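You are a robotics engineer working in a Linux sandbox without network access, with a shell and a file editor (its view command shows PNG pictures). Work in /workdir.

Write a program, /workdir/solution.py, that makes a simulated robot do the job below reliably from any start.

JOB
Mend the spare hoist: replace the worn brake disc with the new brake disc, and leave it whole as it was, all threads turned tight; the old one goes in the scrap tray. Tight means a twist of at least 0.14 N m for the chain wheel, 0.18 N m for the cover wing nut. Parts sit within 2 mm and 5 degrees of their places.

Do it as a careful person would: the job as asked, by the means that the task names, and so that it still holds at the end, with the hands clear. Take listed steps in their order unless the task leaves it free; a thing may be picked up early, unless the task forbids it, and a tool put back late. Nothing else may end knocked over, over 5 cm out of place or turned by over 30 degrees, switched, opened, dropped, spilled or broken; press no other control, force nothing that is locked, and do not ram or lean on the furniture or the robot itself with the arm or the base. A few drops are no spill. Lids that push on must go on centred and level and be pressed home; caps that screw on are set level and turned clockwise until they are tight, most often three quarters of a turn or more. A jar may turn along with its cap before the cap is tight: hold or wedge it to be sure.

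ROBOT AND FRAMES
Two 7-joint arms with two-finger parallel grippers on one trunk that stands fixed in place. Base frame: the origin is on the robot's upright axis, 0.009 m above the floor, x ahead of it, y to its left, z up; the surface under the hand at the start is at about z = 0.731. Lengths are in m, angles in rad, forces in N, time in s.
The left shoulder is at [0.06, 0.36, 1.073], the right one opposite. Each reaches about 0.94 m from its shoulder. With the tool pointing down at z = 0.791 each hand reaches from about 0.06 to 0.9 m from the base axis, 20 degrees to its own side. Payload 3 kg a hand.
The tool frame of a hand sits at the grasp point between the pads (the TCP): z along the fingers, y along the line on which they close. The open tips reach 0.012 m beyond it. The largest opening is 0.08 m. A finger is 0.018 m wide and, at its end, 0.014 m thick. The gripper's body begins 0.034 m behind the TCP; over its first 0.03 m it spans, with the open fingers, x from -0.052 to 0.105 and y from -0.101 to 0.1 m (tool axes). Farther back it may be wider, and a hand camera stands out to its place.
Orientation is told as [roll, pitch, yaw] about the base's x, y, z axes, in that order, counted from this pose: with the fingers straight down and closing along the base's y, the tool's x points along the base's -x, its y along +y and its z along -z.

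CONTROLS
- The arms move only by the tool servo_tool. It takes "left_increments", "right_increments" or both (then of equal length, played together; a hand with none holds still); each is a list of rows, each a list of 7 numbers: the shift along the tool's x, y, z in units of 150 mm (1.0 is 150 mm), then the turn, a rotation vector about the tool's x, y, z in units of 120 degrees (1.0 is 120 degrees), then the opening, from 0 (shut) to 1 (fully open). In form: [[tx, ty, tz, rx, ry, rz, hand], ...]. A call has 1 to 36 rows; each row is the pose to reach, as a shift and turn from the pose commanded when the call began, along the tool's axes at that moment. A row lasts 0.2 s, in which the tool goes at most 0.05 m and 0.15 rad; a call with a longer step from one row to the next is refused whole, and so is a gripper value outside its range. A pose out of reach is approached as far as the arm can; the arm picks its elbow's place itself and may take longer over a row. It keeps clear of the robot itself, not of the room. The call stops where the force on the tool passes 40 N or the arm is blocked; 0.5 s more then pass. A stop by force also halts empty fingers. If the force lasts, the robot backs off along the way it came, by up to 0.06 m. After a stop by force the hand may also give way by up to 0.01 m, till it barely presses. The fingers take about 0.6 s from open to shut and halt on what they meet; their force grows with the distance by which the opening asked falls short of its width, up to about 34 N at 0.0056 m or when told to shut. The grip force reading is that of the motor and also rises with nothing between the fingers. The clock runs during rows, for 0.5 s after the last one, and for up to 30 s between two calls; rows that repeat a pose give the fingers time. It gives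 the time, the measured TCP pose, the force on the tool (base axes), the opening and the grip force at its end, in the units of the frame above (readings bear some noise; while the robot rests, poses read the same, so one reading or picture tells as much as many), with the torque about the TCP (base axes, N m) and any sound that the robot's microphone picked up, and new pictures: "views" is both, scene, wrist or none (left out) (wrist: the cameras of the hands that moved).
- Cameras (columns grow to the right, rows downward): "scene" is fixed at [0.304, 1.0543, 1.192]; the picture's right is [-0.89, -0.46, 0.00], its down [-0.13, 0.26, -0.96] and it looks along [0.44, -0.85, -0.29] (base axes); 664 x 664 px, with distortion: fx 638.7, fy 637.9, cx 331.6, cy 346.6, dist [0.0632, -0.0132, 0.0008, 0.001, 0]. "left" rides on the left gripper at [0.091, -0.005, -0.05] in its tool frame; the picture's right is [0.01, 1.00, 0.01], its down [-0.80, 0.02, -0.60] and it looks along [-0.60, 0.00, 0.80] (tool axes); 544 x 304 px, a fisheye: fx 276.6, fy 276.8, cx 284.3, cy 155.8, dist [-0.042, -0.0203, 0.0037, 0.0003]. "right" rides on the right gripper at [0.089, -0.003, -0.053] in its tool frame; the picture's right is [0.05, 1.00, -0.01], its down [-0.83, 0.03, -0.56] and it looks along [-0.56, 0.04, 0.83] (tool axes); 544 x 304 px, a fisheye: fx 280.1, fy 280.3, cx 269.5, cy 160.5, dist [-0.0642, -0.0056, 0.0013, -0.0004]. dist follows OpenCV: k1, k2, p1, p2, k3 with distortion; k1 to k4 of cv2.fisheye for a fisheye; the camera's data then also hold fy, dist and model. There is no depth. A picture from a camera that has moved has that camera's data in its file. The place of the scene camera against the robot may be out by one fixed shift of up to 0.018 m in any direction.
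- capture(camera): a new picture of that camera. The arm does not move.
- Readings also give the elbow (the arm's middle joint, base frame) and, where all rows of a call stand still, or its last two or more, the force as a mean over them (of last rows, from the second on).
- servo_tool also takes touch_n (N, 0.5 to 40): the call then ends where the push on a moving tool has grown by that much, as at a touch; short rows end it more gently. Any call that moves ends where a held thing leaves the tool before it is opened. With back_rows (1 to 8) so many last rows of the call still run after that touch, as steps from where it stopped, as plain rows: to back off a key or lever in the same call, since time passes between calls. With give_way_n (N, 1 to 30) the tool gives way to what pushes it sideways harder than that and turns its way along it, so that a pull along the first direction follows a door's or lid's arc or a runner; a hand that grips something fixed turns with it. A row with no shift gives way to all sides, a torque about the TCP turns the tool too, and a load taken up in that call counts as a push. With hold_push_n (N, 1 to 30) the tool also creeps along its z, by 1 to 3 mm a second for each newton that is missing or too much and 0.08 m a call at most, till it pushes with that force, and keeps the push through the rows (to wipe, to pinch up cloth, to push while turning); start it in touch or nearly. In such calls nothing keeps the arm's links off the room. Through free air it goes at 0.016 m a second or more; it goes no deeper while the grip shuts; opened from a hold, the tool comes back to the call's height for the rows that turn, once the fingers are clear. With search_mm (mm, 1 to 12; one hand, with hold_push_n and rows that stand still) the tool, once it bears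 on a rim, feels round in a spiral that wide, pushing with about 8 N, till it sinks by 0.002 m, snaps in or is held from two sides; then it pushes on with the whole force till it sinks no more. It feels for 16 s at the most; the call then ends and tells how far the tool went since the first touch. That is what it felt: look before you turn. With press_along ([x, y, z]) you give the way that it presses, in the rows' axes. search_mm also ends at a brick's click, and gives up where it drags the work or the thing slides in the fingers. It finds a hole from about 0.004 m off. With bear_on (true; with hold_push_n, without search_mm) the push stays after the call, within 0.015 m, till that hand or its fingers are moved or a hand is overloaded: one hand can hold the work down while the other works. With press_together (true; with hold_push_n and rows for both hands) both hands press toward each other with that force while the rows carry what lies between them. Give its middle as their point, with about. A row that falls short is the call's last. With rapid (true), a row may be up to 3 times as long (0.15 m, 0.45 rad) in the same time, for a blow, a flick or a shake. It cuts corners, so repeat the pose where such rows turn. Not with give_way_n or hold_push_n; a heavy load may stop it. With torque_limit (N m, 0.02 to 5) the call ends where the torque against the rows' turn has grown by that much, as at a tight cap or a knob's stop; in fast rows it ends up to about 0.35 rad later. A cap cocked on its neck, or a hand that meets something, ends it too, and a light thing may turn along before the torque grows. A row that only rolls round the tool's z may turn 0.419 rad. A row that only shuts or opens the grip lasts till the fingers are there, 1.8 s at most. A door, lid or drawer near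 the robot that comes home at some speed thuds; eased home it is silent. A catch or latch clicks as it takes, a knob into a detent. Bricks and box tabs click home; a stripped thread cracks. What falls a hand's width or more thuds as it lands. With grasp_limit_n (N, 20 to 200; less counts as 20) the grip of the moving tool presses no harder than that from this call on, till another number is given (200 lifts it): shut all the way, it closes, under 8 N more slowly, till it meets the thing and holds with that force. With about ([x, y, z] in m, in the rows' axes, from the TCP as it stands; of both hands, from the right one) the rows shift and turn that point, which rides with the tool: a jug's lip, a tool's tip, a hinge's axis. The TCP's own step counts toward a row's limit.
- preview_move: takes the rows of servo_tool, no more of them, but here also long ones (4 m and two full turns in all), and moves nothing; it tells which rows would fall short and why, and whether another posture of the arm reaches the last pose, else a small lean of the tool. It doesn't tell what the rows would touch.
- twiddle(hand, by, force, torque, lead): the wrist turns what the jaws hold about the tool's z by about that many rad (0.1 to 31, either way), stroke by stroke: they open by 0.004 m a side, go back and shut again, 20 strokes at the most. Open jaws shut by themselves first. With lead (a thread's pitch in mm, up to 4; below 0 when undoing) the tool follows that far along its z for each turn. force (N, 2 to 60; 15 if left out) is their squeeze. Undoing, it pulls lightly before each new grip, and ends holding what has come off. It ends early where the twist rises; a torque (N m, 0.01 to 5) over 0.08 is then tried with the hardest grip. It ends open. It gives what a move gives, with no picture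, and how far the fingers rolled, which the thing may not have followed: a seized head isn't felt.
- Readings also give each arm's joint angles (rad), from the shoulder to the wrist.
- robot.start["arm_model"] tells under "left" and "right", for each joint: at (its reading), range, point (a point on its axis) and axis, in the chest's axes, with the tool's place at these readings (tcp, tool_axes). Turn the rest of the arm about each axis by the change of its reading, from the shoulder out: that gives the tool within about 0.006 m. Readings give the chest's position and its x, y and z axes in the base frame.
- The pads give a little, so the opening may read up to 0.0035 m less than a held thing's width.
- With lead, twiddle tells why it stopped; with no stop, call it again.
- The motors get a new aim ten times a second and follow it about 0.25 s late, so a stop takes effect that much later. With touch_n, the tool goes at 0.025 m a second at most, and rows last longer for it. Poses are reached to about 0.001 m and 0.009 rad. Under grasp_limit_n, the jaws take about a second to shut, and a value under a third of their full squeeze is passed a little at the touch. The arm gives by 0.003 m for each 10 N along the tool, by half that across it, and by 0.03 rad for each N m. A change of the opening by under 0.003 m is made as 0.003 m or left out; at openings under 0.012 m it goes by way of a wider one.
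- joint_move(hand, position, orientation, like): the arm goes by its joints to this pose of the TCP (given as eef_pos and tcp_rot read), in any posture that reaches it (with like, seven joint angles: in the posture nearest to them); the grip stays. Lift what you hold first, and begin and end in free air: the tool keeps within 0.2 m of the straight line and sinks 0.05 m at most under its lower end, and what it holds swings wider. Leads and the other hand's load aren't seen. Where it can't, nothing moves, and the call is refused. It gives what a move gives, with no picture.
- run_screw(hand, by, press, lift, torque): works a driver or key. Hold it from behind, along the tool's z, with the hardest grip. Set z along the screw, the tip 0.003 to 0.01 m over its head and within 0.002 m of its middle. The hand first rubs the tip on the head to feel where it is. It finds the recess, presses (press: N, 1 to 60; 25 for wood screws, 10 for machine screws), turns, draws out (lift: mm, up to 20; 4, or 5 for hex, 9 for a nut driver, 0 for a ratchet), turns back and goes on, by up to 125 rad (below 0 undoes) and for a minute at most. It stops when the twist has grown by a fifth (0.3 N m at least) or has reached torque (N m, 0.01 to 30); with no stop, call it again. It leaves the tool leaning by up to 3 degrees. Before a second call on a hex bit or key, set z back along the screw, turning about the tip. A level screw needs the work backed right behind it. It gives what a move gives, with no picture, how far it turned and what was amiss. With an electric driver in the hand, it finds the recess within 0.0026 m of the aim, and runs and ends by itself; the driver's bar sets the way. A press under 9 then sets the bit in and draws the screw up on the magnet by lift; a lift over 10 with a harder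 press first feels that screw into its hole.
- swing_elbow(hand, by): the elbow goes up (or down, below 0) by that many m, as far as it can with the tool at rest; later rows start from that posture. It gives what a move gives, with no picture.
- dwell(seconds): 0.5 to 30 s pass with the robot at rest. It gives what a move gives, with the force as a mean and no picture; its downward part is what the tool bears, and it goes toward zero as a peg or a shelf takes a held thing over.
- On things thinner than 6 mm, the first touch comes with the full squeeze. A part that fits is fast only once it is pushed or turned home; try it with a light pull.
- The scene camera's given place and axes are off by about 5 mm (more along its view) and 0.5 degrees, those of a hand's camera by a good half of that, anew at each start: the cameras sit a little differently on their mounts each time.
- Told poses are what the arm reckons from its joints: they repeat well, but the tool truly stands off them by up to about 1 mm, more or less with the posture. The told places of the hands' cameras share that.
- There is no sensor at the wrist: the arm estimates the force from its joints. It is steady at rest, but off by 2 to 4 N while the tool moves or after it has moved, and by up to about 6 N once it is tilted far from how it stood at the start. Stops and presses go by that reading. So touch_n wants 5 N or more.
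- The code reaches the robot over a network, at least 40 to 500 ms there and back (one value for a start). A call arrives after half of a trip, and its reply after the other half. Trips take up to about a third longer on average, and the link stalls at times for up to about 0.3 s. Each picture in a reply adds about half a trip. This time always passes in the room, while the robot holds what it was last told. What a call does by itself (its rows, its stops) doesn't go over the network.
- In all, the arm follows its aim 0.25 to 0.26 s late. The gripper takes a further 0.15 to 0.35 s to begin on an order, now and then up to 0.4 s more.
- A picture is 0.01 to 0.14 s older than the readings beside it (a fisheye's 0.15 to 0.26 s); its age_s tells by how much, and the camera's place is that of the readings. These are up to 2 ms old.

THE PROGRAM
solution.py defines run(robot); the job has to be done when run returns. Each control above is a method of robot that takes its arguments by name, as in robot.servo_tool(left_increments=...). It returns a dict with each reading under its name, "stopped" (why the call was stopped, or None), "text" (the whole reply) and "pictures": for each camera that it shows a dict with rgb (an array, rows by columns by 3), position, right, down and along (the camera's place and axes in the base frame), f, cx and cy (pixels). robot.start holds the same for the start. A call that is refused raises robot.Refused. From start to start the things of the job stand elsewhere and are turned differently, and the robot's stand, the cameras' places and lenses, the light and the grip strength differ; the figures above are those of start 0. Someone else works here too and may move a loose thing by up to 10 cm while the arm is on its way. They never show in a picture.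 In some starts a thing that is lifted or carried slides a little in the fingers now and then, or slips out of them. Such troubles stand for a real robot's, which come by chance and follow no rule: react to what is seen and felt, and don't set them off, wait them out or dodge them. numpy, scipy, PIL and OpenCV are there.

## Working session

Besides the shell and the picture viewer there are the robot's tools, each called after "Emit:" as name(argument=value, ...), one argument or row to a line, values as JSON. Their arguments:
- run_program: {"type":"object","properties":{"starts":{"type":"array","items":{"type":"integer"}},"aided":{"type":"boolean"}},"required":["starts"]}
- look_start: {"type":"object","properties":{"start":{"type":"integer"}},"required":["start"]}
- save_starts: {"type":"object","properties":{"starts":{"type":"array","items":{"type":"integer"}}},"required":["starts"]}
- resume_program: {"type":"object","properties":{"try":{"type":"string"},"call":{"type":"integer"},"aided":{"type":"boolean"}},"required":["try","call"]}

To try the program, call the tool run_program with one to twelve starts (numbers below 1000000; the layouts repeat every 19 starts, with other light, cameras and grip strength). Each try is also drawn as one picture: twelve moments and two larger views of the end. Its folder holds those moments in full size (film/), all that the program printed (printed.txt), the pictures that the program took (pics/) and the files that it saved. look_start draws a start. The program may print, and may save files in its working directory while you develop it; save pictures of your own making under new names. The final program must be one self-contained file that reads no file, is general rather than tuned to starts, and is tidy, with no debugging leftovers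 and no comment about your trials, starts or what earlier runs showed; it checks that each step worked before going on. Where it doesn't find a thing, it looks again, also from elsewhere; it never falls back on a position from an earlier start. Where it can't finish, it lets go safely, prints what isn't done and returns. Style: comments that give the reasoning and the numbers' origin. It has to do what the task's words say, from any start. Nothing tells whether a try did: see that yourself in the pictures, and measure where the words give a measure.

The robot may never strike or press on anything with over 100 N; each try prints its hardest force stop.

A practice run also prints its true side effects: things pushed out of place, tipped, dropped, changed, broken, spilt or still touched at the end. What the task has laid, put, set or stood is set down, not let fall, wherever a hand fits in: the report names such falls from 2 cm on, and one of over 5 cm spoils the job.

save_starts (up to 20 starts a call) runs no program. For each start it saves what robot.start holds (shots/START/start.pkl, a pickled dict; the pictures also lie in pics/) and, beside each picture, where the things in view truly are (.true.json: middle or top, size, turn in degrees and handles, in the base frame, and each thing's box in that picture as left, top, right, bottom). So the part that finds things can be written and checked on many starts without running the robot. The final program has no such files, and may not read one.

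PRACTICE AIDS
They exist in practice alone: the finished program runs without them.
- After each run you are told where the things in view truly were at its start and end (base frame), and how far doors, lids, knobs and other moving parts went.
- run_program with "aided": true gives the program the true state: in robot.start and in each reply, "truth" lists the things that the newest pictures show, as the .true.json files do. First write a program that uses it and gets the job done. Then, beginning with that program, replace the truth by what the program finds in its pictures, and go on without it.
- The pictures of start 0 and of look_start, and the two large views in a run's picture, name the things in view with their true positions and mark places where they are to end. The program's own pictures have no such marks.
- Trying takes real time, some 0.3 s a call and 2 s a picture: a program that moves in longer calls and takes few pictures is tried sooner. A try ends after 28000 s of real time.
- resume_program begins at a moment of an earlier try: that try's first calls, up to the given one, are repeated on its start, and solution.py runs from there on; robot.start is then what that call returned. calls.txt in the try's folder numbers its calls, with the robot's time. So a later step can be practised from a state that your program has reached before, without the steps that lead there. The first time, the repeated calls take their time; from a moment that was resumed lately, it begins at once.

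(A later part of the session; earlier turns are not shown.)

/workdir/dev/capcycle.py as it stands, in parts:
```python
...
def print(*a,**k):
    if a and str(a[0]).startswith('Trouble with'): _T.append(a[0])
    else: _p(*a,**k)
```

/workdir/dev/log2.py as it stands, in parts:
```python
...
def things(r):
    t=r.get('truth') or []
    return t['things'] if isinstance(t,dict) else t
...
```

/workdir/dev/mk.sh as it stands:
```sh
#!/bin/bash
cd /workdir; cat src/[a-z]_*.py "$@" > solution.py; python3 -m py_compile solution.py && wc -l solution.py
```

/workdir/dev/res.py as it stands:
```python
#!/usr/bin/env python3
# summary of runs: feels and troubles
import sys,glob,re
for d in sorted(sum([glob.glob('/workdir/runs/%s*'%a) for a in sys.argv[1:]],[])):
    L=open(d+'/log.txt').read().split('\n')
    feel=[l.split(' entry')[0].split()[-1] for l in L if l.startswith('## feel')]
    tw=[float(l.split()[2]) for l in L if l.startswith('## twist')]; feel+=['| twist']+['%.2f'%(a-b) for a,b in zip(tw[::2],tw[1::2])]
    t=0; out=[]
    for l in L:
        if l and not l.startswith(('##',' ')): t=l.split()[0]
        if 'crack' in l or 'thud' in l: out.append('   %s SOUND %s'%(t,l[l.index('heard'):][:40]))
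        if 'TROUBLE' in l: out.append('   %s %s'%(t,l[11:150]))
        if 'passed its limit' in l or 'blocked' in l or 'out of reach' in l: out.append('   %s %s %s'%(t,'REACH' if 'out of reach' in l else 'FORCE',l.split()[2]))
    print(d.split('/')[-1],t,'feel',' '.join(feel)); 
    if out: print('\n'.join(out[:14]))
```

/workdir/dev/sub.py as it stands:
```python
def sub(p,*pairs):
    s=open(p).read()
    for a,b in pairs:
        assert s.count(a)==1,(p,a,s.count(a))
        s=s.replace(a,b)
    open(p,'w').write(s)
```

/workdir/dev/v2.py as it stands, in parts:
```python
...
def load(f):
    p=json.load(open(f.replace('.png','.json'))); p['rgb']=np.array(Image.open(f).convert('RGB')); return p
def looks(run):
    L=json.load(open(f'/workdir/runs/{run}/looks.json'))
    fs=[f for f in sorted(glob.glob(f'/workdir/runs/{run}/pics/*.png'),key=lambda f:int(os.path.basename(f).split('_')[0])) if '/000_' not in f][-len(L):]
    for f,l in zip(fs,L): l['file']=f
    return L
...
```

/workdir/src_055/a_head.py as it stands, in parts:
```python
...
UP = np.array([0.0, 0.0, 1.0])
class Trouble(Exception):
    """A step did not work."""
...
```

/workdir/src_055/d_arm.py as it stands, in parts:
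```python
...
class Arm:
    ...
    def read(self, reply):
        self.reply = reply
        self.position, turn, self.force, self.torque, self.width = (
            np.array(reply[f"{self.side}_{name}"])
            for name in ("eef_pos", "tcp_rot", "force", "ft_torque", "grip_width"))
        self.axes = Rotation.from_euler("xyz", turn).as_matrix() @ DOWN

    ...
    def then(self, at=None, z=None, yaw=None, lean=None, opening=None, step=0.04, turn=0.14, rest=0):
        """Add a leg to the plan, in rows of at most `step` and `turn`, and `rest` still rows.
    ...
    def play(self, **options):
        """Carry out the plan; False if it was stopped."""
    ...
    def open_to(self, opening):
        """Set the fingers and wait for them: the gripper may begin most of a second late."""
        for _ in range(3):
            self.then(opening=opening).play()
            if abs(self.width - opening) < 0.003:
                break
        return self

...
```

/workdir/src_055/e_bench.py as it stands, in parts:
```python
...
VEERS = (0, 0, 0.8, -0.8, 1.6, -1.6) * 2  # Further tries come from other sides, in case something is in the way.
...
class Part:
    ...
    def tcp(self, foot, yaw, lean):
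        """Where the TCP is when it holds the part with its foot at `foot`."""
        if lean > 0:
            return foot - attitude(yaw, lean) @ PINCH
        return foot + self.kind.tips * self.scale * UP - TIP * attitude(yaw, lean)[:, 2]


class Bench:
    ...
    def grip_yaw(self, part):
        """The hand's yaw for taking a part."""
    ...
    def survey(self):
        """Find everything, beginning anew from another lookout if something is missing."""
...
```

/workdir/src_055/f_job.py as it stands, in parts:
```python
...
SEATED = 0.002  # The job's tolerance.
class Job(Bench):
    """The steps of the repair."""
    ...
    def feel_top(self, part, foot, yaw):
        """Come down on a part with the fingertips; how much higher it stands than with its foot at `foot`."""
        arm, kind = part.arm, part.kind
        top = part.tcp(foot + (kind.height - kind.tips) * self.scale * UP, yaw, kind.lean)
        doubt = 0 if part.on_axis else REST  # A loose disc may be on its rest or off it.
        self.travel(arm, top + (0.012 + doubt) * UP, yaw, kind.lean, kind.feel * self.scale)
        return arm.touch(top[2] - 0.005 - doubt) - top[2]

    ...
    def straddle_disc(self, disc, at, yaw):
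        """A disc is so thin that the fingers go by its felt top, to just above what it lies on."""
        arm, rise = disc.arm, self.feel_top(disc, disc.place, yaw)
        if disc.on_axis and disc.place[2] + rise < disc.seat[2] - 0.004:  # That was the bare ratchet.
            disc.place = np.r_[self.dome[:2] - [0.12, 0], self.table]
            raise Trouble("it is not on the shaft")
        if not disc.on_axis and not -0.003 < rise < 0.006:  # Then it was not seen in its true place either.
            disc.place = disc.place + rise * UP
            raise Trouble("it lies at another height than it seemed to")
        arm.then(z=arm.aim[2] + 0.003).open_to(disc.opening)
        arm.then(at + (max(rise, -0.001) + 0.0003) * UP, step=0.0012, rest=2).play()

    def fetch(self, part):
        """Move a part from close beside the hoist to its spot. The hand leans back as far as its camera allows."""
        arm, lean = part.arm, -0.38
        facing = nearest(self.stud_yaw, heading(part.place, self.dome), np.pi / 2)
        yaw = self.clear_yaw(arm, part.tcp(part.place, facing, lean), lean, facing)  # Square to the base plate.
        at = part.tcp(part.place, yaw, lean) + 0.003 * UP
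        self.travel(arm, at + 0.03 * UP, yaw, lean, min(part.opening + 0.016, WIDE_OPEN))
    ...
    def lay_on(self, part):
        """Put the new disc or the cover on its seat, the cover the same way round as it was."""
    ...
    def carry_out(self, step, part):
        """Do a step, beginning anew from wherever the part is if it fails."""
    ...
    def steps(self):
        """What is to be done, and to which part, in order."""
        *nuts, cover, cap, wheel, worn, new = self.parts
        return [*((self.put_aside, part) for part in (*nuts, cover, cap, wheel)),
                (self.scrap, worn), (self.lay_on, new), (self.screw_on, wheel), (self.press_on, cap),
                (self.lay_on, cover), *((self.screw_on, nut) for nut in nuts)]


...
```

```bash
cd /workdir && cat > solution.py <<'EOF'
def run(robot):
    print([l for l in robot.start["text"].split("\n") if not l.startswith(("right_","chest","left_elbow","left_joint","truth"))])
EOF
grep -E "screw_on" runs/056_start190/log.txt | awk '$1<1010' | grep -v -E "limber|look|travel" | sed 's/ j=\[[^]]*\]//; s/screw_on\///; s/ r=\[[^,]*,[^,]*,/ [/' | cut -c1-215 | tail -16
```

```text
960 L grip_anew/shut p=[0.7303, 0.1318, 0.8832] [ 0.372] F=[1.0, -0.4, 1.8] Tz=0.04 w=0.0346/42   
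962 L turn_to p=[0.7318, 0.1323, 0.8803] [ -2.777] F=[5.7, -1.7, 1.1] Tz=0.08 w=0.0346/42   [('wheel', 0.732, 0.133, 0.841, 6.0, 0)]
964 L grip_anew/let_go/open_to p=[0.7318, 0.1322, 0.8803] [ -2.78] F=[0.3, -0.7, 0.9] Tz=0.08 w=0.0497/0   [('wheel', 0.732, 0.133, 0.841, 5.0, 0)]
967 L grip_anew p=[0.7307, 0.1327, 0.88] [ 0.367] F=[0.0, -0.5, 2.8] Tz=0.03 w=0.0497/0   
969 L grip_anew/shut p=[0.731, 0.1321, 0.88] [ 0.375] F=[0.2, -1.2, 1.3] Tz=-0.06 w=0.0346/42   
971 L turn_to p=[0.7313, 0.1321, 0.8771] [ -2.77] F=[-1.0, -0.1, 1.7] Tz=0.19 w=0.0346/42   [('wheel', 0.732, 0.133, 0.838, -174.0, 0)]
973 L grip_anew/let_go/open_to p=[0.7307, 0.1331, 0.8773] [ -2.77] F=[-0.8, -0.6, 1.4] Tz=0.04 w=0.0497/0   
976 L grip_anew p=[0.7312, 0.1327, 0.8772] [ 0.368] F=[-0.2, -0.1, 1.6] Tz=0.06 w=0.0497/0   
978 L grip_anew/shut p=[0.7314, 0.1324, 0.8772] [ 0.372] F=[-2.2, 1.2, 2.3] Tz=0.09 w=0.0346/42   
986 L turn_to p=[0.7312, 0.1319, 0.876] [ -1.061] F=[0.3, -0.7, 4.4] Tz=0.02 w=0.0346/42   [('wheel', 0.732, 0.133, 0.837, 104.0, 0)]
991 L turn_to p=[0.7311, 0.1318, 0.8756] [ -1.567] F=[2.2, -1.1, 3.8] Tz=-0.11 w=0.0346/42 TORQUE  [('wheel', 0.732, 0.133, 0.837, 75.0, 0)]
992 L twists_tight/turn_to p=[0.7311, 0.1319, 0.8756] [ -1.611] F=[0.7, -0.8, 2.5] Tz=0.34 w=0.0346/42   [('wheel', 0.732, 0.133, 0.836, 73.0, 0)]
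998 L twists_tight/let_go/open_to p=[0.7311, 0.1319, 0.8756] [ -1.623] F=[1.3, -0.4, 1.8] Tz=0.13 w=0.0497/0   [('wheel', 0.732, 0.133, 0.836, 72.0, 0)]
1004 L twists_tight/shut p=[0.7311, 0.1319, 0.8756] [ -1.623] F=[1.6, -0.9, 1.7] Tz=0.20 w=0.0346/42   
1005 L turn_to p=[0.7311, 0.132, 0.8756] [ -1.672] F=[-0.5, -0.7, 1.0] Tz=-0.09 w=0.0346/42 TORQUE  [('wheel', 0.732, 0.133, 0.836, 70.0, 0)]
1007 L twists_tight/turn_to p=[0.7311, 0.1322, 0.8756] [ -1.705] F=[-1.0, -0.4, 3.9] Tz=0.92 w=0.0346/42   
```

Emit:
resume_program(
  try="055_start190",
  call=422,
)

```text
start 190: the program ran to its end; ended at 943 s after 0 calls; force stops 2, the hardest at 126 N; side effects: hoist chain wheel is still touched; picture: runs/068_start190/film.png
truly, at the start (base frame, m): bronze backing ring middle [0.732, 0.133, 0.819], turned -85.0 degrees; ratchet middle [0.732, 0.133, 0.826], turned -85.0 degrees; new brake disc middle [0.721, 0.386, 0.75], turned 64.0 degrees; hoist cover middle [0.732, 0.133, 0.868], turned -85.0 degrees; chain wheel middle [0.732, 0.133, 0.853], turned -85.0 degrees; cover wing nut middle [0.726, 0.195, 0.873], turned 176.0 degrees; cover wing nut middle [0.738, 0.071, 0.872], turned -91.0 degrees; worn brake disc middle [0.732, 0.133, 0.833], turned -85.0 degrees; hoist scrap top [0.646, -0.1, 0.735], turned -69.0 degrees; scrap tray middle [0.646, -0.1, 0.745], turned -69.0 degrees; disc rest middle [0.724, 0.385, 0.739], turned -105.0 degrees
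truly, at the end (base frame, m): bronze backing ring middle [0.731, 0.133, 0.819], turned -84.0 degrees; ratchet middle [0.732, 0.133, 0.826], turned -84.0 degrees; new brake disc middle [0.732, 0.133, 0.833], turned 50.0 degrees; hoist cover middle [0.481, -0.118, 0.752], turned -84.0 degrees; chain wheel middle [0.732, 0.133, 0.853], turned 69.0 degrees; shaft cap middle [0.542, 0.243, 0.738], turned -84.0 degrees; cover wing nut middle [0.522, 0.022, 0.74], turned 21.0 degrees; cover wing nut middle [0.541, 0.333, 0.74], turned 20.0 degrees; worn brake disc middle [0.649, -0.099, 0.738], turned -96.0 degrees; hoist scrap top [0.646, -0.1, 0.735], turned -69.0 degrees; scrap tray middle [0.646, -0.1, 0.745], turned -69.0 degrees; disc rest middle [0.724, 0.385, 0.739], turned -105.0 degrees; hoist leaflet middle [0.958, 0.471, 0.87], turned -89.0 degrees
['clock: 942.8', 'left_eef_pos: [0.7313, 0.1331, 0.8752]', 'left_tcp_rot: [-0.002, -0.002, -1.709]', 'left_force: [2.3, -2.7, 1.8]', 'left_ft_torque: [0.25, 0.3, 0.87]', 'left_grip_width: 0.0349', 'left_finger_force: 42.1', "left joints allow a turn about the tool's z of: [2.618, -3.84]", 'stops so far: 2, the hardest at 126 N']
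```

Emit:
resume_program(
  try="055_start190",
  call=407,
)

```text
start 190: the program ran to its end; ended at 914 s after 0 calls; force stops 0; side effects: hoist chain wheel is still touched; picture: runs/069_start190/film.png
truly, at the start (base frame, m): bronze backing ring middle [0.732, 0.133, 0.819], turned -85.0 degrees; ratchet middle [0.732, 0.133, 0.826], turned -85.0 degrees; new brake disc middle [0.721, 0.386, 0.75], turned 64.0 degrees; hoist cover middle [0.732, 0.133, 0.868], turned -85.0 degrees; chain wheel middle [0.732, 0.133, 0.853], turned -85.0 degrees; cover wing nut middle [0.726, 0.195, 0.873], turned 176.0 degrees; cover wing nut middle [0.738, 0.071, 0.872], turned -91.0 degrees; worn brake disc middle [0.732, 0.133, 0.833], turned -85.0 degrees; hoist scrap top [0.646, -0.1, 0.735], turned -69.0 degrees; scrap tray middle [0.646, -0.1, 0.745], turned -69.0 degrees; disc rest middle [0.724, 0.385, 0.739], turned -105.0 degrees
truly, at the end (base frame, m): bronze backing ring middle [0.732, 0.133, 0.819], turned -85.0 degrees; ratchet middle [0.732, 0.133, 0.826], turned -84.0 degrees; new brake disc middle [0.731, 0.133, 0.833], turned 36.0 degrees; hoist cover middle [0.481, -0.118, 0.752], turned -84.0 degrees; chain wheel middle [0.732, 0.133, 0.855], turned -174.0 degrees; shaft cap middle [0.542, 0.243, 0.738], turned -84.0 degrees; cover wing nut middle [0.522, 0.022, 0.74], turned 21.0 degrees; cover wing nut middle [0.541, 0.333, 0.74], turned 20.0 degrees; worn brake disc middle [0.649, -0.099, 0.738], turned -96.0 degrees; hoist scrap top [0.646, -0.1, 0.735], turned -69.0 degrees; scrap tray middle [0.646, -0.1, 0.745], turned -69.0 degrees; disc rest middle [0.724, 0.385, 0.739], turned -105.0 degrees; hoist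 leaflet middle [0.958, 0.471, 0.87], turned -89.0 degrees
['clock: 913.9', 'left_eef_pos: [0.7305, 0.1319, 0.877]', 'left_tcp_rot: [-0.002, 0.002, 0.368]', 'left_force: [-1.4, 0.6, 2.6]', 'left_ft_torque: [-0.09, 0.05, -0.03]', 'left_grip_width: 0.0346', 'left_finger_force: 42.1', "left joints allow a turn about the tool's z of: [4.887, -1.745]", 'stops so far: 1, the hardest at 40 N']
```

```bash
cd /workdir; for d in runs/06[689]_start190; do echo $d $(ls $d/film | tr '\n' ' '); done; grep -B4 -A3 "passed its limit" runs/036_start128/log.txt | sed 's/ j=\[[^]]*\]//' | cut -c1-250
```

```text
runs/066_start190 00_1074s.png 01_1074s.png 02_1074s.png 03_1074s.png 04_1074s.png 05_1074s.png 06_1081s.png 07_1081s.png 08_1081s.png 09_1081s.png 10_1081s.png 11_1081s.png
runs/068_start190 00_0s.png 01_44s.png 02_71s.png 03_107s.png 04_167s.png 05_214s.png 06_300s.png 07_384s.png 08_529s.png 09_732s.png 10_816s.png 11_943s.png
runs/069_start190 00_747s.png 01_747s.png 02_790s.png 03_790s.png 04_790s.png 05_832s.png 06_832s.png 07_878s.png 08_878s.png 09_878s.png 10_914s.png 11_914s.png
856 L screw_on/start_thread/slip_on/touch p=[0.7278, 0.0891, 0.9298] r=[0.002, 0.002, 0.375] F=[-0.3, -0.8, -2.7] Tz=-0.09 w=0.0377/34 TOUCH  
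875 L screw_on/start_thread/slip_on p=[0.7272, 0.0885, 0.9084] r=[0.0, -0.005, 0.381] F=[8.6, -5.8, 1.6] Tz=0.01 w=0.0377/34  ['went: [0.0001, 0.0, -0.0003]'] 
880 L screw_on/start_thread p=[0.7285, 0.0892, 0.9025] r=[0.018, 0.019, -2.763] F=[-1.8, 1.0, 32.7] Tz=0.07 w=0.0377/34   
882 L screw_on/start_thread/comes_up p=[0.7285, 0.0892, 0.9025] r=[0.017, 0.017, -2.765] F=[2.4, -1.0, 23.1] Tz=0.10 w=0.0377/34   
883 L screw_on/grip_anew/let_go/open_to p=[0.7286, 0.0894, 0.9015] r=[0.016, 0.019, -2.768] F=[-1.3, 0.2, 5.3] Tz=0.11 w=0.0451/1 the force on the tool passed its limit at 50 N (the readings  
884 L screw_on/grip_anew/let_go/open_to p=[0.7287, 0.0891, 0.9014] r=[0.0, -0.004, -2.77] F=[-0.9, -1.1, 2.6] Tz=-0.02 w=0.0509/0   
888 L screw_on/grip_anew p=[0.728, 0.0886, 0.9055] r=[-0.004, 0.007, 0.37] F=[0.3, -2.0, -0.8] Tz=0.06 w=0.0509/0   
889 L screw_on/grip_anew/shut p=[0.7277, 0.089, 0.9055] r=[0.002, -0.001, 0.37] F=[-3.3, 0.3, 0.7] Tz=0.01 w=0.0377/34   
```

Emit:
resume_program(
  try="055_start190",
  call=421,
)

```text
start 190: the program ran to its end; ended at 945 s after 0 calls; force stops 0; side effects: hoist chain wheel is still touched; picture: runs/070_start190/film.png
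truly, at the start (base frame, m): bronze backing ring middle [0.732, 0.133, 0.819], turned -85.0 degrees; ratchet middle [0.732, 0.133, 0.826], turned -85.0 degrees; new brake disc middle [0.721, 0.386, 0.75], turned 64.0 degrees; hoist cover middle [0.732, 0.133, 0.868], turned -85.0 degrees; chain wheel middle [0.732, 0.133, 0.853], turned -85.0 degrees; cover wing nut middle [0.726, 0.195, 0.873], turned 176.0 degrees; cover wing nut middle [0.738, 0.071, 0.872], turned -91.0 degrees; worn brake disc middle [0.732, 0.133, 0.833], turned -85.0 degrees; hoist scrap top [0.646, -0.1, 0.735], turned -69.0 degrees; scrap tray middle [0.646, -0.1, 0.745], turned -69.0 degrees; disc rest middle [0.724, 0.385, 0.739], turned -105.0 degrees
truly, at the end (base frame, m): bronze backing ring middle [0.732, 0.133, 0.819], turned -85.0 degrees; ratchet middle [0.732, 0.133, 0.826], turned -84.0 degrees; new brake disc middle [0.731, 0.133, 0.833], turned 36.0 degrees; hoist cover middle [0.481, -0.118, 0.752], turned -84.0 degrees; chain wheel middle [0.732, 0.133, 0.853], turned 69.0 degrees; shaft cap middle [0.542, 0.243, 0.738], turned -84.0 degrees; cover wing nut middle [0.522, 0.022, 0.74], turned 21.0 degrees; cover wing nut middle [0.541, 0.333, 0.74], turned 20.0 degrees; worn brake disc middle [0.649, -0.099, 0.738], turned -96.0 degrees; hoist scrap top [0.646, -0.1, 0.735], turned -69.0 degrees; scrap tray middle [0.646, -0.1, 0.745], turned -69.0 degrees; disc rest middle [0.724, 0.385, 0.739], turned -105.0 degrees; hoist leaflet middle [0.958, 0.471, 0.87], turned -89.0 degrees
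['clock: 944.5', 'left_eef_pos: [0.7313, 0.1328, 0.8752]', 'left_tcp_rot: [-0.002, 0.004, -1.674]', 'left_force: [0.9, -0.4, 1.6]', 'left_ft_torque: [0.06, 0.13, -0.05]', 'left_grip_width: 0.0346', 'left_finger_force: 42.1', "left joints allow a turn about the tool's z of: [2.793, -3.84]", 'stops so far: 1, the hardest at 40 N', 'stopped in row 6 (left hand): the torque grew by the amount asked; the commanded pose is now the measured one']
```

```bash
cd /workdir && cat > dev/disccycle.py <<'EOF'


# disc off and on, over and over
def run(robot):
    job=Job(robot); job.survey()
    rng=np.random.default_rng(int(job.dome[0]*1e7))
    for s in job.steps()[:5]: job.carry_out(*s)
    disc=job.parts[5]; limber=job.limber_up; n=0
    gy=job.grip_yaw; job.grip_yaw=lambda p: gy(p)+rng.uniform(-0.06,0.06)
    try:
        for n in range(40):
            job.limber_up=limber if n%10==0 else (lambda arm: None)
            disc.place=disc.seat+np.r_[rng.normal(0,0.0004,2),0]
            job.carry_out(job.lay_on,disc)
            for k in range(3):
                job.feel_top(disc,disc.seat+np.r_[rng.normal(0,0.0005,2),0],job.grip_yaw(disc))
                disc.arm.then(z=disc.arm.aim[2]+0.012)
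    except Trouble as t: _p('TROUBLE',t)
    _p('cycles',n+1,'troubles',len(_T))
_p=print; _T=[]
def print(*a,**k):
    if a and str(a[0]).startswith('Trouble with'): _T.append(a[0])
    else: _p(*a,**k)
EOF
dev/mk.sh dev/log2.py dev/disccycle.py; grep -h -B2 -A1 "passed its limit" runs/050_start8/log.txt runs/039_start143/log.txt | sed 's/ j=\[[^]]*\]//; s/take_up\/straddle_disc\///' | cut -c1-260
```

```text
1318 solution.py
793 R feel_top/travel p=[0.7046, 0.1237, 0.9487] r=[0.001, 0.578, -3.12] F=[-1.0, 0.3, 0.9] Tz=-0.07 w=0.0355/0   
798 R straddle_disc/feel_top/travel/creep p=[0.7047, 0.1235, 0.8648] r=[0.001, 0.578, -3.12] F=[-0.6, 0.5, 2.4] Tz=-0.02 w=0.0355/0   
801 R feel_top/touch p=[0.7044, 0.1236, 0.8528] r=[0.0, 0.573, -3.121] F=[-0.7, 0.3, 3.1] Tz=-0.04 w=0.0355/0 the force on the tool passed its limit at 92 N (the readings  [('ring', 0.704, 0.124, 0.818, -89.0, 0), ('ratchet', 0.704, 0.124, 0.824, -92.0, 0), ('
802 R feel_top/touch p=[0.7046, 0.1239, 0.8528] r=[0.002, 0.571, -3.121] F=[-1.2, -1.4, 1.8] Tz=0.12 w=0.0355/0 TOUCH  [('worn', 0.704, 0.124, 0.832, -84.0, 0)]
--
## fit new disc [0.5856, 0.2509, 0.7644, 0.007, 1.0341]
756 L straddle_disc/feel_top/travel/creep p=[0.5871, 0.2513, 0.7986] r=[-0.002, 0.578, -2.841] F=[2.0, -1.2, 0.1] Tz=0.13 w=0.0385/0   
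760 L feel_top/touch p=[0.5866, 0.2507, 0.7858] r=[0.0, 0.576, -2.841] F=[1.4, -1.1, 0.7] Tz=0.08 w=0.0385/0 the force on the tool passed its limit at 40 N (the readings  
761 L feel_top/touch p=[0.5866, 0.2507, 0.7858] r=[-0.002, 0.576, -2.841] F=[1.5, -2.1, 0.3] Tz=0.16 w=0.0385/0 TOUCH  
```

Emit:
run_program(
  starts=[190,0,8,10,14,3],
  aided=true,
)

```text
start 190: the program ran to its end; ended at 3757 s after 1520 calls; force stops 0; side effects: hoist disc worn is still touched; picture: runs/071_start190/film.png
truly, at the start (base frame, m): bronze backing ring middle [0.732, 0.133, 0.819], turned -85.0 degrees; ratchet middle [0.732, 0.133, 0.826], turned -85.0 degrees; new brake disc middle [0.721, 0.386, 0.75], turned 64.0 degrees; hoist cover middle [0.732, 0.133, 0.868], turned -85.0 degrees; chain wheel middle [0.732, 0.133, 0.853], turned -85.0 degrees; cover wing nut middle [0.726, 0.195, 0.873], turned 176.0 degrees; cover wing nut middle [0.738, 0.071, 0.872], turned -91.0 degrees; worn brake disc middle [0.732, 0.133, 0.833], turned -85.0 degrees; hoist scrap top [0.646, -0.1, 0.735], turned -69.0 degrees; scrap tray middle [0.646, -0.1, 0.745], turned -69.0 degrees; disc rest middle [0.724, 0.385, 0.739], turned -105.0 degrees
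truly, at the end (base frame, m): bronze backing ring middle [0.732, 0.133, 0.819], turned -84.0 degrees; ratchet middle [0.732, 0.133, 0.826], turned -84.0 degrees; new brake disc middle [0.721, 0.386, 0.75], turned 64.0 degrees; hoist cover middle [0.482, -0.118, 0.752], turned -85.0 degrees; chain wheel middle [0.542, 0.133, 0.748], turned 7.0 degrees; shaft cap middle [0.542, 0.242, 0.738], turned -85.0 degrees; cover wing nut middle [0.521, 0.022, 0.74], turned 84.0 degrees; cover wing nut middle [0.542, 0.333, 0.74], turned 22.0 degrees; worn brake disc middle [0.731, 0.133, 0.833], turned -91.0 degrees; hoist scrap top [0.646, -0.1, 0.735], turned -69.0 degrees; scrap tray middle [0.646, -0.1, 0.745], turned -69.0 degrees; disc rest middle [0.724, 0.385, 0.739], turned -105.0 degrees; hoist leaflet middle [0.958, 0.471, 0.87], turned -89.0 degrees
cycles 40 troubles 3

start 0: the program ran to its end; ended at 3656 s after 1464 calls; force stops 0; side effects: hoist disc worn is still touched; picture: runs/071_start0/film.png
truly, at the start (base frame, m): bronze backing ring middle [0.732, 0.133, 0.819], turned -85.0 degrees; ratchet middle [0.732, 0.133, 0.826], turned -85.0 degrees; new brake disc middle [0.721, 0.386, 0.75], turned 64.0 degrees; hoist cover middle [0.732, 0.133, 0.868], turned -85.0 degrees; chain wheel middle [0.732, 0.133, 0.853], turned -85.0 degrees; cover wing nut middle [0.726, 0.195, 0.873], turned 176.0 degrees; cover wing nut middle [0.738, 0.071, 0.872], turned -91.0 degrees; worn brake disc middle [0.732, 0.133, 0.833], turned -85.0 degrees; hoist scrap top [0.646, -0.1, 0.735], turned -69.0 degrees; scrap tray middle [0.646, -0.1, 0.745], turned -69.0 degrees
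truly, at the end (base frame, m): bronze backing ring middle [0.732, 0.133, 0.819], turned -86.0 degrees; ratchet middle [0.732, 0.133, 0.826], turned -86.0 degrees; new brake disc middle [0.721, 0.386, 0.75], turned 64.0 degrees; hoist cover middle [0.462, -0.117, 0.752], turned -84.0 degrees; chain wheel middle [0.543, 0.133, 0.748], turned 5.0 degrees; shaft cap middle [0.543, 0.243, 0.738], turned -85.0 degrees; cover wing nut middle [0.512, 0.024, 0.74], turned 20.0 degrees; cover wing nut middle [0.542, 0.335, 0.74], turned 21.0 degrees; worn brake disc middle [0.732, 0.133, 0.833], turned -99.0 degrees; hoist scrap top [0.646, -0.1, 0.735], turned -69.0 degrees; scrap tray middle [0.646, -0.1, 0.745], turned -69.0 degrees; disc rest middle [0.724, 0.385, 0.739], turned -105.0 degrees; hoist leaflet middle [0.958, 0.471, 0.87], turned -89.0 degrees
cycles 40 troubles 0

start 8: the program ran to its end; ended at 3900 s after 1469 calls; force stops 1, the hardest at 76 N; side effects: hoist disc worn is still touched; picture: runs/071_start8/film.png
truly, at the start (base frame, m): bronze backing ring middle [0.704, 0.124, 0.821], turned -88.0 degrees; ratchet middle [0.704, 0.124, 0.828], turned -88.0 degrees; new brake disc middle [0.543, 0.299, 0.753], turned 75.0 degrees; hoist cover middle [0.704, 0.124, 0.869], turned -88.0 degrees; chain wheel middle [0.704, 0.124, 0.855], turned -88.0 degrees; cover wing nut middle [0.702, 0.186, 0.873], turned -88.0 degrees; cover wing nut middle [0.706, 0.062, 0.873], turned -88.0 degrees; worn brake disc middle [0.704, 0.124, 0.835], turned -88.0 degrees; hoist scrap top [0.588, -0.172, 0.737], turned -87.0 degrees; scrap tray middle [0.588, -0.172, 0.746], turned -87.0 degrees; disc rest middle [0.542, 0.298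, 0.742], turned -85.0 degrees
truly, at the end (base frame, m): bronze backing ring middle [0.704, 0.124, 0.821], turned -153.0 degrees; ratchet middle [0.704, 0.124, 0.828], turned 76.0 degrees; new brake disc middle [0.543, 0.299, 0.753], turned 75.0 degrees; hoist cover middle [0.425, -0.097, 0.755], turned -88.0 degrees; chain wheel middle [0.515, 0.124, 0.75], turned -180.0 degrees; shaft cap middle [0.514, 0.014, 0.741], turned -88.0 degrees; cover wing nut middle [0.424, 0.053, 0.743], turned -158.0 degrees; cover wing nut middle [0.414, 0.173, 0.743], turned -161.0 degrees; worn brake disc middle [0.704, 0.124, 0.835], turned -126.0 degrees; hoist scrap top [0.588, -0.172, 0.737], turned -87.0 degrees; disc rest middle [0.542, 0.298, 0.742], turned -85.0 degrees; scrap tray middle [0.588, -0.172, 0.746], turned -87.0 degrees; hoist leaflet middle [1.047, 0.351, 0.876], turned -87.0 degrees
cycles 40 troubles 0

start 10: the program ran to its end; ended at 2471 s after 1044 calls; force stops 1, the hardest at 40 N; side effects: none; picture: runs/071_start10/film.png
truly, at the start (base frame, m): bronze backing ring middle [0.656, 0.036, 0.841], turned -86.0 degrees; ratchet middle [0.656, 0.036, 0.849], turned -86.0 degrees; new brake disc middle [0.585, 0.251, 0.767], turned -128.0 degrees; hoist cover middle [0.656, 0.036, 0.893], turned -86.0 degrees; chain wheel middle [0.656, 0.036, 0.877], turned -86.0 degrees; cover wing nut middle [0.651, 0.101, 0.899], turned -63.0 degrees; cover wing nut middle [0.661, -0.03, 0.898], turned 50.0 degrees; worn brake disc middle [0.656, 0.036, 0.856], turned -86.0 degrees; hoist scrap top [0.702, -0.219, 0.752], turned -76.0 degrees; disc rest middle [0.583, 0.255, 0.756], turned -115.0 degrees; scrap tray middle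 [0.702, -0.219, 0.762], turned -76.0 degrees
truly, at the end (base frame, m): bronze backing ring middle [0.656, 0.036, 0.841], turned -86.0 degrees; ratchet middle [0.656, 0.035, 0.849], turned -86.0 degrees; new brake disc middle [0.585, 0.251, 0.767], turned -128.0 degrees; hoist cover middle [0.416, 0.287, 0.771], turned -86.0 degrees; chain wheel middle [0.466, 0.036, 0.766], turned 6.0 degrees; shaft cap middle [0.466, -0.074, 0.756], turned -86.0 degrees; cover wing nut middle [0.446, 0.146, 0.758], turned -159.0 degrees; cover wing nut middle [0.466, -0.164, 0.758], turned -18.0 degrees; worn brake disc middle [0.656, 0.042, 0.86], turned -58.0 degrees; hoist scrap top [0.702, -0.219, 0.752], turned -76.0 degrees; disc rest middle [0.583, 0.255, 0.756], turned -115.0 degrees; scrap tray middle [0.702, -0.219, 0.762], turned -76.0 degrees; hoist leaflet middle [0.925, 0.225, 0.874], turned -73.0 degrees
TROUBLE every try with the worn disc failed
cycles 23 troubles 12

start 14: the program ran to its end; ended at 4173 s after 1459 calls; force stops 1, the hardest at 77 N; side effects: hoist disc worn is still touched; picture: runs/071_start14/film.png
truly, at the start (base frame, m): bronze backing ring middle [0.728, 0.088, 0.839], turned -97.0 degrees; ratchet middle [0.728, 0.088, 0.847], turned -97.0 degrees; new brake disc middle [0.798, 0.233, 0.767], turned -127.0 degrees; hoist cover middle [0.728, 0.088, 0.891], turned -97.0 degrees; chain wheel middle [0.728, 0.088, 0.875], turned -97.0 degrees; cover wing nut middle [0.735, 0.154, 0.895], turned -133.0 degrees; cover wing nut middle [0.72, 0.023, 0.897], turned -38.0 degrees; worn brake disc middle [0.728, 0.088, 0.854], turned -97.0 degrees; hoist scrap top [0.757, -0.297, 0.751], turned -143.0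 degrees; disc rest middle [0.803, 0.235, 0.755], turned -106.0 degrees
truly, at the end (base frame, m): bronze backing ring middle [0.728, 0.089, 0.839], turned -97.0 degrees; ratchet middle [0.728, 0.089, 0.847], turned -97.0 degrees; new brake disc middle [0.798, 0.233, 0.767], turned -127.0 degrees; hoist cover middle [0.538, 0.339, 0.769], turned -97.0 degrees; chain wheel middle [0.538, 0.09, 0.764], turned -6.0 degrees; shaft cap middle [0.538, 0.199, 0.754], turned -96.0 degrees; cover wing nut middle [0.538, -0.021, 0.757], turned -159.0 degrees; cover wing nut middle [0.538, -0.112, 0.757], turned -159.0 degrees; worn brake disc middle [0.728, 0.089, 0.854], turned -63.0 degrees; hoist scrap top [0.757, -0.297, 0.751], turned -143.0 degrees; disc rest middle [0.803, 0.235, 0.755], turned -106.0 degrees; hoist leaflet middle [1.055, 0.21, 0.877], turned -96.0 degrees; scrap tray middle [0.757, -0.297, 0.761], turned -143.0 degrees
cycles 40 troubles 0

start 3: the program ran to its end; ended at 3601 s after 1430 calls; force stops 0; side effects: hoist disc worn is still touched; picture: runs/071_start3/film.png
truly, at the start (base frame, m): bronze backing ring middle [0.727, -0.095, 0.829], turned -94.0 degrees; ratchet middle [0.727, -0.095, 0.836], turned -94.0 degrees; new brake disc middle [0.703, 0.089, 0.761], turned 80.0 degrees; hoist cover middle [0.727, -0.095, 0.877], turned -94.0 degrees; chain wheel middle [0.727, -0.095, 0.863], turned -94.0 degrees; cover wing nut middle [0.731, -0.034, 0.883], turned 132.0 degrees; cover wing nut middle [0.722, -0.157, 0.881], turned -94.0 degrees; worn brake disc middle [0.727, -0.095, 0.843], turned -94.0 degrees; hoist scrap top [0.85, -0.327, 0.747], turned -98.0 degrees; disc rest middle [0.703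, 0.089, 0.751], turned -100.0 degrees
truly, at the end (base frame, m): bronze backing ring middle [0.727, -0.096, 0.829], turned -87.0 degrees; ratchet middle [0.727, -0.095, 0.836], turned -78.0 degrees; new brake disc middle [0.703, 0.089, 0.761], turned 80.0 degrees; hoist cover middle [0.498, 0.155, 0.764], turned -95.0 degrees; chain wheel middle [0.537, -0.096, 0.759], turned -6.0 degrees; shaft cap middle [0.537, 0.015, 0.75], turned -94.0 degrees; cover wing nut middle [0.536, -0.205, 0.752], turned -22.0 degrees; cover wing nut middle [0.537, -0.295, 0.752], turned -24.0 degrees; worn brake disc middle [0.727, -0.095, 0.843], turned -73.0 degrees; hoist scrap top [0.85, -0.327, 0.747], turned -98.0 degrees; disc rest middle [0.703, 0.089, 0.751], turned -100.0 degrees; scrap tray middle [0.85, -0.327, 0.757], turned -98.0 degrees; hoist leaflet middle [1.035, 0.21, 0.885], turned -111.0 degrees
cycles 40 troubles 0
```

```bash
cd /workdir && for s in 8 14 10; do echo == $s; grep -v '^##' runs/071_start$s/log.txt | grep -B1 "passed its limit" | sed 's/ j=\[[^]]*\]//; s/ r=\[[^]]*\]//; s/ Tz=[^ ]*//; s/the force on the tool passed its limit//' | cut -c1-290; done; grep -c "^## feel" runs/071_start*/log.txt | tr '\n' ' '; echo; for s in 190 10; do python3 dev/res.py 071_start$s | tail -n +2 | head -5 | cut -c1-120; done; n=$(grep -n TROUBLE runs/071_start10/log.txt | head -1 | cut -d: -f1); sed -n "$((n-7)),$((n+4))p" runs/071_start10/log.txt | sed 's/ j=\[[^]]*\]//; s/ r=\[[^]]*\]//; s/ Tz=[^ ]*//' | cut -c1-200
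```

```text
== 8
1015 R feel_top/touch p=[0.7044, 0.124, 0.8529] F=[-2.8, -0.7, 2.2] w=0.0358/0 TOUCH  
1016 R feel_top/touch p=[0.7041, 0.124, 0.8532] F=[-2.2, -0.3, 0.3] w=0.0358/0  at 76 N (the readings  [('ratchet', 0.704, 0.124, 0.824, -138.0, 0), ('worn', 0.704, 0.124, 0.832, -99.0, 0)]
== 14
1281 R feel_top/touch p=[0.7287, 0.0887, 0.8726] F=[-1.3, 3.5, 5.1] w=0.0384/0 TOUCH  
1282 R feel_top/touch p=[0.7298, 0.0884, 0.8724] F=[0.2, 4.1, 4.0] w=0.0384/0  at 77 N (the readings  [('ratchet', 0.728, 0.089, 0.842, -98.0, 0), ('worn', 0.728, 0.089, 0.851, -107.0, 0)]
== 10
2332 R lay_on/take_up/straddle_disc p=[0.6572, 0.0353, 0.8734] F=[0.3, 1.8, 3.1] w=0.0616/0   
2333 R lay_on/take_up/shut p=[0.6597, 0.0287, 0.8749] F=[-2.1, -0.8, 2.6] w=0.0281/38  at 40 N (the readings  [('ring', 0.656, 0.036, 0.838, -85.0, 0), ('ratchet', 0.656, 0.035, 0.844, -85.0, 0), ('worn', 0.655, 0.042, 0.85, -83.0, 13)]
runs/071_start0/log.txt:200 runs/071_start10/log.txt:122 runs/071_start14/log.txt:200 runs/071_start190/log.txt:202 runs/071_start3/log.txt:200 runs/071_start8/log.txt:200 
   315 SOUND heard: thud'] [('nut', 0.52, 0.022, 0.73
   315 set_down/travel/creep/take_stop it slipped out of the left hand
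   2493 lay_on/take_up/take_stop it slipped out of the right hand
   3028 lay_on/take_up/take_stop it slipped out of the right hand
   2223 lay_on/take_up/take_stop it slipped out of the right hand
   2248 lay_on/take_up/shut the fingers did not close on it squarely
   2270 lay_on/take_up/shut the fingers did not close on it squarely
   2293 lay_on/take_up/shut the fingers did not close on it squarely
   2316 lay_on/take_up/shut the fingers did not close on it squarely
2213 R take_up/straddle_disc/feel_top/touch p=[0.656, 0.0363, 0.8742] F=[-0.3, 0.2, 1.6] w=0.0381/0 TOUCH  
2214 R take_up/straddle_disc/feel_top/touch p=[0.6558, 0.0358, 0.8742] F=[-0.6, 0.4, 2.0] w=0.0381/0 TOUCH  
## feel worn disc -0.2 entry 0.0
2215 R lay_on/take_up/straddle_disc/open_to p=[0.6557, 0.0357, 0.8771] F=[-0.4, 1.4, 1.8] w=0.061/0   
2218 R lay_on/take_up/straddle_disc p=[0.6562, 0.0358, 0.8679] F=[-0.9, 1.4, 1.3] w=0.061/0   
2220 R lay_on/take_up/shut p=[0.6562, 0.0357, 0.868] F=[-0.9, 1.6, 1.1] w=0.0532/38   
2223 R lay_on/take_up p=[0.6568, 0.0357, 0.9745] F=[-1.5, 0.4, 2.1] w=0.0432/0 the held thing left the tool; the commanded pose is now the   [('worn', 0.658, 0.041, 0.852, -106.0, 13)]
## TROUBLE lay_on/take_up/take_stop it slipped out of the right hand
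2224 R free_hand/comes_up p=[0.6566, 0.0359, 0.9809] F=[-1.2, 1.1, 1.8] w=0.0/29   [('worn', 0.658, 0.041, 0.852, -106.0, 11)]
2226 R free_hand p=[0.6566, 0.036, 0.9808] F=[-1.2, 1.2, 1.9] w=0.0/30   
2228 R free_hand/let_go/open_to p=[0.6567, 0.0357, 0.9808] F=[-1.2, 1.0, 1.3] w=0.0618/0   
2228 R free_hand p=[0.6567, 0.0357, 0.9808] F=[-1.1, 1.2, 1.6] w=0.0618/0   
```

```bash
cd /workdir && n=$(grep -n TROUBLE runs/071_start10/log.txt | head -1 | cut -d: -f1); tail -n +$n runs/071_start10/log.txt | grep -E "## feel|take_up/shut|take_up/straddle_disc p" | grep -v TROUBLE | head -10 | sed 's/ j=\[[^]]*\]//; s/ r=\[[^]]*\]//; s/ Tz=[^ ]*//; s/lay_on\/take_up\///' | cut -c1-170; grep -h "^## feel" runs/071_start*/log.txt runs/052*/log.txt runs/049*/log.txt| grep "worn" | awk '{print $5}' | sort -n | uniq -c | awk '{printf "%s:%s ",$2,$1}'; echo; grep -n -E " 222[2-9]\.| 223[0-5]\." runs/071_start10/calls.txt | tr '\n' ';'; grep "## survey" runs/071_start10/log.txt | cut -c1-200; python3 -c "
import json; print(json.load(open('runs/071_start10/looks.json'))[-1])"; ls runs/071_start10/film runs/071_start10/pics | grep png | tail -4; cat dev/drop6.py | head -30
```

```text
## feel worn disc 5.2 entry 0.0
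2241 R straddle_disc p=[0.657, 0.0359, 0.8737] F=[-0.3, 1.2, 1.9] w=0.0618/0   
2247 R shut p=[0.6597, 0.0286, 0.8749] F=[-0.1, -11.8, 7.8] w=0.0273/38   [('ratchet', 0.656, 0.035, 0.844, -86.0, 0), ('worn', 0.657, 0.041, 0.851, -99.0, 14)]
2248 R shut p=[0.6597, 0.0286, 0.8749] F=[-0.1, -11.8, 7.7] w=0.0273/37   
## feel worn disc 5.3 entry 0.0
2264 R straddle_disc p=[0.6572, 0.0363, 0.8738] F=[-0.8, 1.4, 2.9] w=0.0613/0   
2270 R shut p=[0.6602, 0.0292, 0.8751] F=[1.3, -10.9, 6.6] w=0.027/38   [('worn', 0.656, 0.042, 0.85, -92.0, 13)]
2270 R shut p=[0.6602, 0.0292, 0.8751] F=[1.5, -10.9, 6.4] w=0.027/38   
## feel worn disc 5.0 entry 0.0
2287 R straddle_disc p=[0.6578, 0.0361, 0.8733] F=[-0.2, 1.1, 2.7] w=0.061/0   
-1.0:8 -0.9:40 -0.8:91 -0.7:50 -0.6:14 -0.5:3 -0.4:25 -0.3:103 -0.2:166 -0.1:185 -0.0:16 0.0:128 0.1:104 0.2:71 0.3:76 0.4:51 0.5:6 2.5:1 5.0:1 5.1:3 5.2:3 5.3:3 5.4:1 
941:941 2223.3 s servo_tool;942:942 2224.4 s servo_tool;943:943 2226.2 s servo_tool;944:944 2227.6 s servo_tool;945:945 2228.3 s servo_tool;946:946 2233.1 s servo_tool;947:947 2235.8 s servo_tool;## survey 1.0336 -1.4982 0.7482 [0.6558, 0.0361, 0.9146] [0.6554, 0.0357, 0.9146] [0.4458, 0.1461] [0.4658, -0.1639] [0.4158, 0.2861] [0.4658, -0.0739] [0.4658, 0.0361] [0.3658, -0.0139] [0.3658, -0.2
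{'tag': 'put_aside/locate/<genexpr>/look_closely', 'side': 'left', 'mount': [0.0010316923560954718, -0.00025516885124403154, 9.737044251794454e-05, -0.010986457738600498, -0.002507673447022403, 0.0014004762781206397], 't': 627.3}
264_right.png
285_left.png
304_left.png
348_left.png


# drops in motion over the hoist's edge, on the way back
_so=Job.slip_on; _dropped={}
def _truth(self,part,tag):
    T=[o for c in ('scene',part.arm.side) for o in things(part.arm.robot.capture(camera=c)) if part.kind.name.split()[0] in o['name'] and part.kind.name.split()[-1] in o['name'] and (part.kind is not COVER or 'nut' not in o['name'])]
    out={(*((np.array(o['centre'])-self.dome)@about_z(self.stud_yaw))[:2].round(3).tolist(),round(o['foot_top_z'][0]-self.table,3),o['tilt']) for o in T}
    note(tag,part.kind.name,str(out))
def _slip_on(self,part,yaw):
    if _dropped.get(id(part),0)>=(2 if part.kind is NUT else 1) or part.kind is COVER: return _so(self,part,yaw)
    _dropped[id(part)]=_dropped.get(id(part),0)+1; arm=part.arm
    if not hasattr(self,'rng'): self.rng=np.random.default_rng(int(self.dome[0]*1e7))
    part.place = part.seat + part.entry * UP
    goal=part.tcp(part.place,yaw,part.kind.lean); goal[2]=self.travel_height
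    d=goal-arm.aim[:3]; d[2]=0; d/=np.linalg.norm(d)
    r=self.rng.uniform(0.085 if part.kind.name in ("chain wheel","shaft cap") else 0.05,0.14)
    arm.then(goal-d*(r+0.16),yaw=yaw).go()
    arm.then(goal-d*(r+0.081)).then(goal-d*(r-0.038),opening=part.opening).then(rest=3).play()
    arm.open_to(0); arm.then(rest=8).play()
    _truth(self,part,'DROP %.3f'%r)
    raise Trouble("EMULATED DROP")
Job.slip_on=_slip_on
VEERS=VEERS[:6]
_co=Job.carry_out
_loc=Bench.locate
class GiveUp(Exception): pass
def _locate(self,part):
    try: _loc(self,part)
    except Trouble as t:
        if 'not to be seen' in str(t): raise GiveUp
```

```bash
cd /workdir && cat > /tmp/e.py <<'EOF'
exec(open('dev/sub.py').read())
sub('src/f_job.py',
('''        arm.then(z=arm.aim[2] + 0.003).open_to(disc.opening)
        arm.then(at + (max(rise, -0.001) + 0.0003) * UP, step=0.0012, rest=2).play()
''','''        arm.then(z=arm.aim[2] + 0.003)
        if disc.on_axis and disc.place[2] + rise > disc.seat[2] + SEATED:
            # It hangs cocked on the hub, up to 0.006 m aside. Its low edge stands out most, and is pushed in first.
            arm.open_to(disc.opening + 0.01)
            arm.then(disc.tcp(disc.seat + 0.001 * UP, yaw, disc.kind.lean), step=0.0012, rest=2).play(touch_n=8)
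        else:
            arm.open_to(disc.opening)
            arm.then(at + (max(rise, -0.001) + 0.0003) * UP, step=0.0012, rest=2).play()
'''))
EOF
python3 /tmp/e.py && cat > dev/cocked.py <<'EOF'


# disc let fall on the shaft
def run(robot):
    job=Job(robot); job.survey()
    rng=np.random.default_rng(int(job.dome[0]*1e7))
    for s in job.steps()[:5]: job.carry_out(*s)
    disc=job.parts[5]; arm=disc.arm
    global VEERS; VEERS=VEERS[:6]
    def where():
        T=things(robot.capture(camera=arm.side))
        return [((1000*(np.array(o['centre'])-disc.seat)).round().astype(int).tolist(),o['tilt']) for o in T if o['name']=='worn brake disc'][:1]
    try:
        for k in range(10):
            job.carry_out(job.take_up,disc)
            a=rng.uniform(0,6.28); r=rng.uniform(0.003,0.0055); h=rng.uniform(0.025,0.06)
            at=disc.tcp(disc.seat+[r*np.cos(a),r*np.sin(a),h],arm.aim[3],disc.kind.lean)
            arm.then(z=at[2],step=0.005).then(at).play()
            arm.open_to(disc.opening); arm.then(z=job.travel_height).play(); arm.open_to(0); arm.then(rest=5).play()
            first=[1]
            def step(disc):
                if first: first.pop(); raise Trouble('%s'%where())
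                job.lay_on(disc); print('ok',where())
            job.carry_out(step,disc)
    except Trouble as t: print('TROUBLE',t,where())
_p=print
def print(*a,**k):
    if a and str(a[0]).startswith('Trouble with the worn disc: '): _p(a[0][28:].replace('the fingers did not close on it ',''),end=' ')
    else: _p(*a,**k)
EOF
dev/mk.sh dev/log2.py dev/cocked.py
```

```text
1330 solution.py
```

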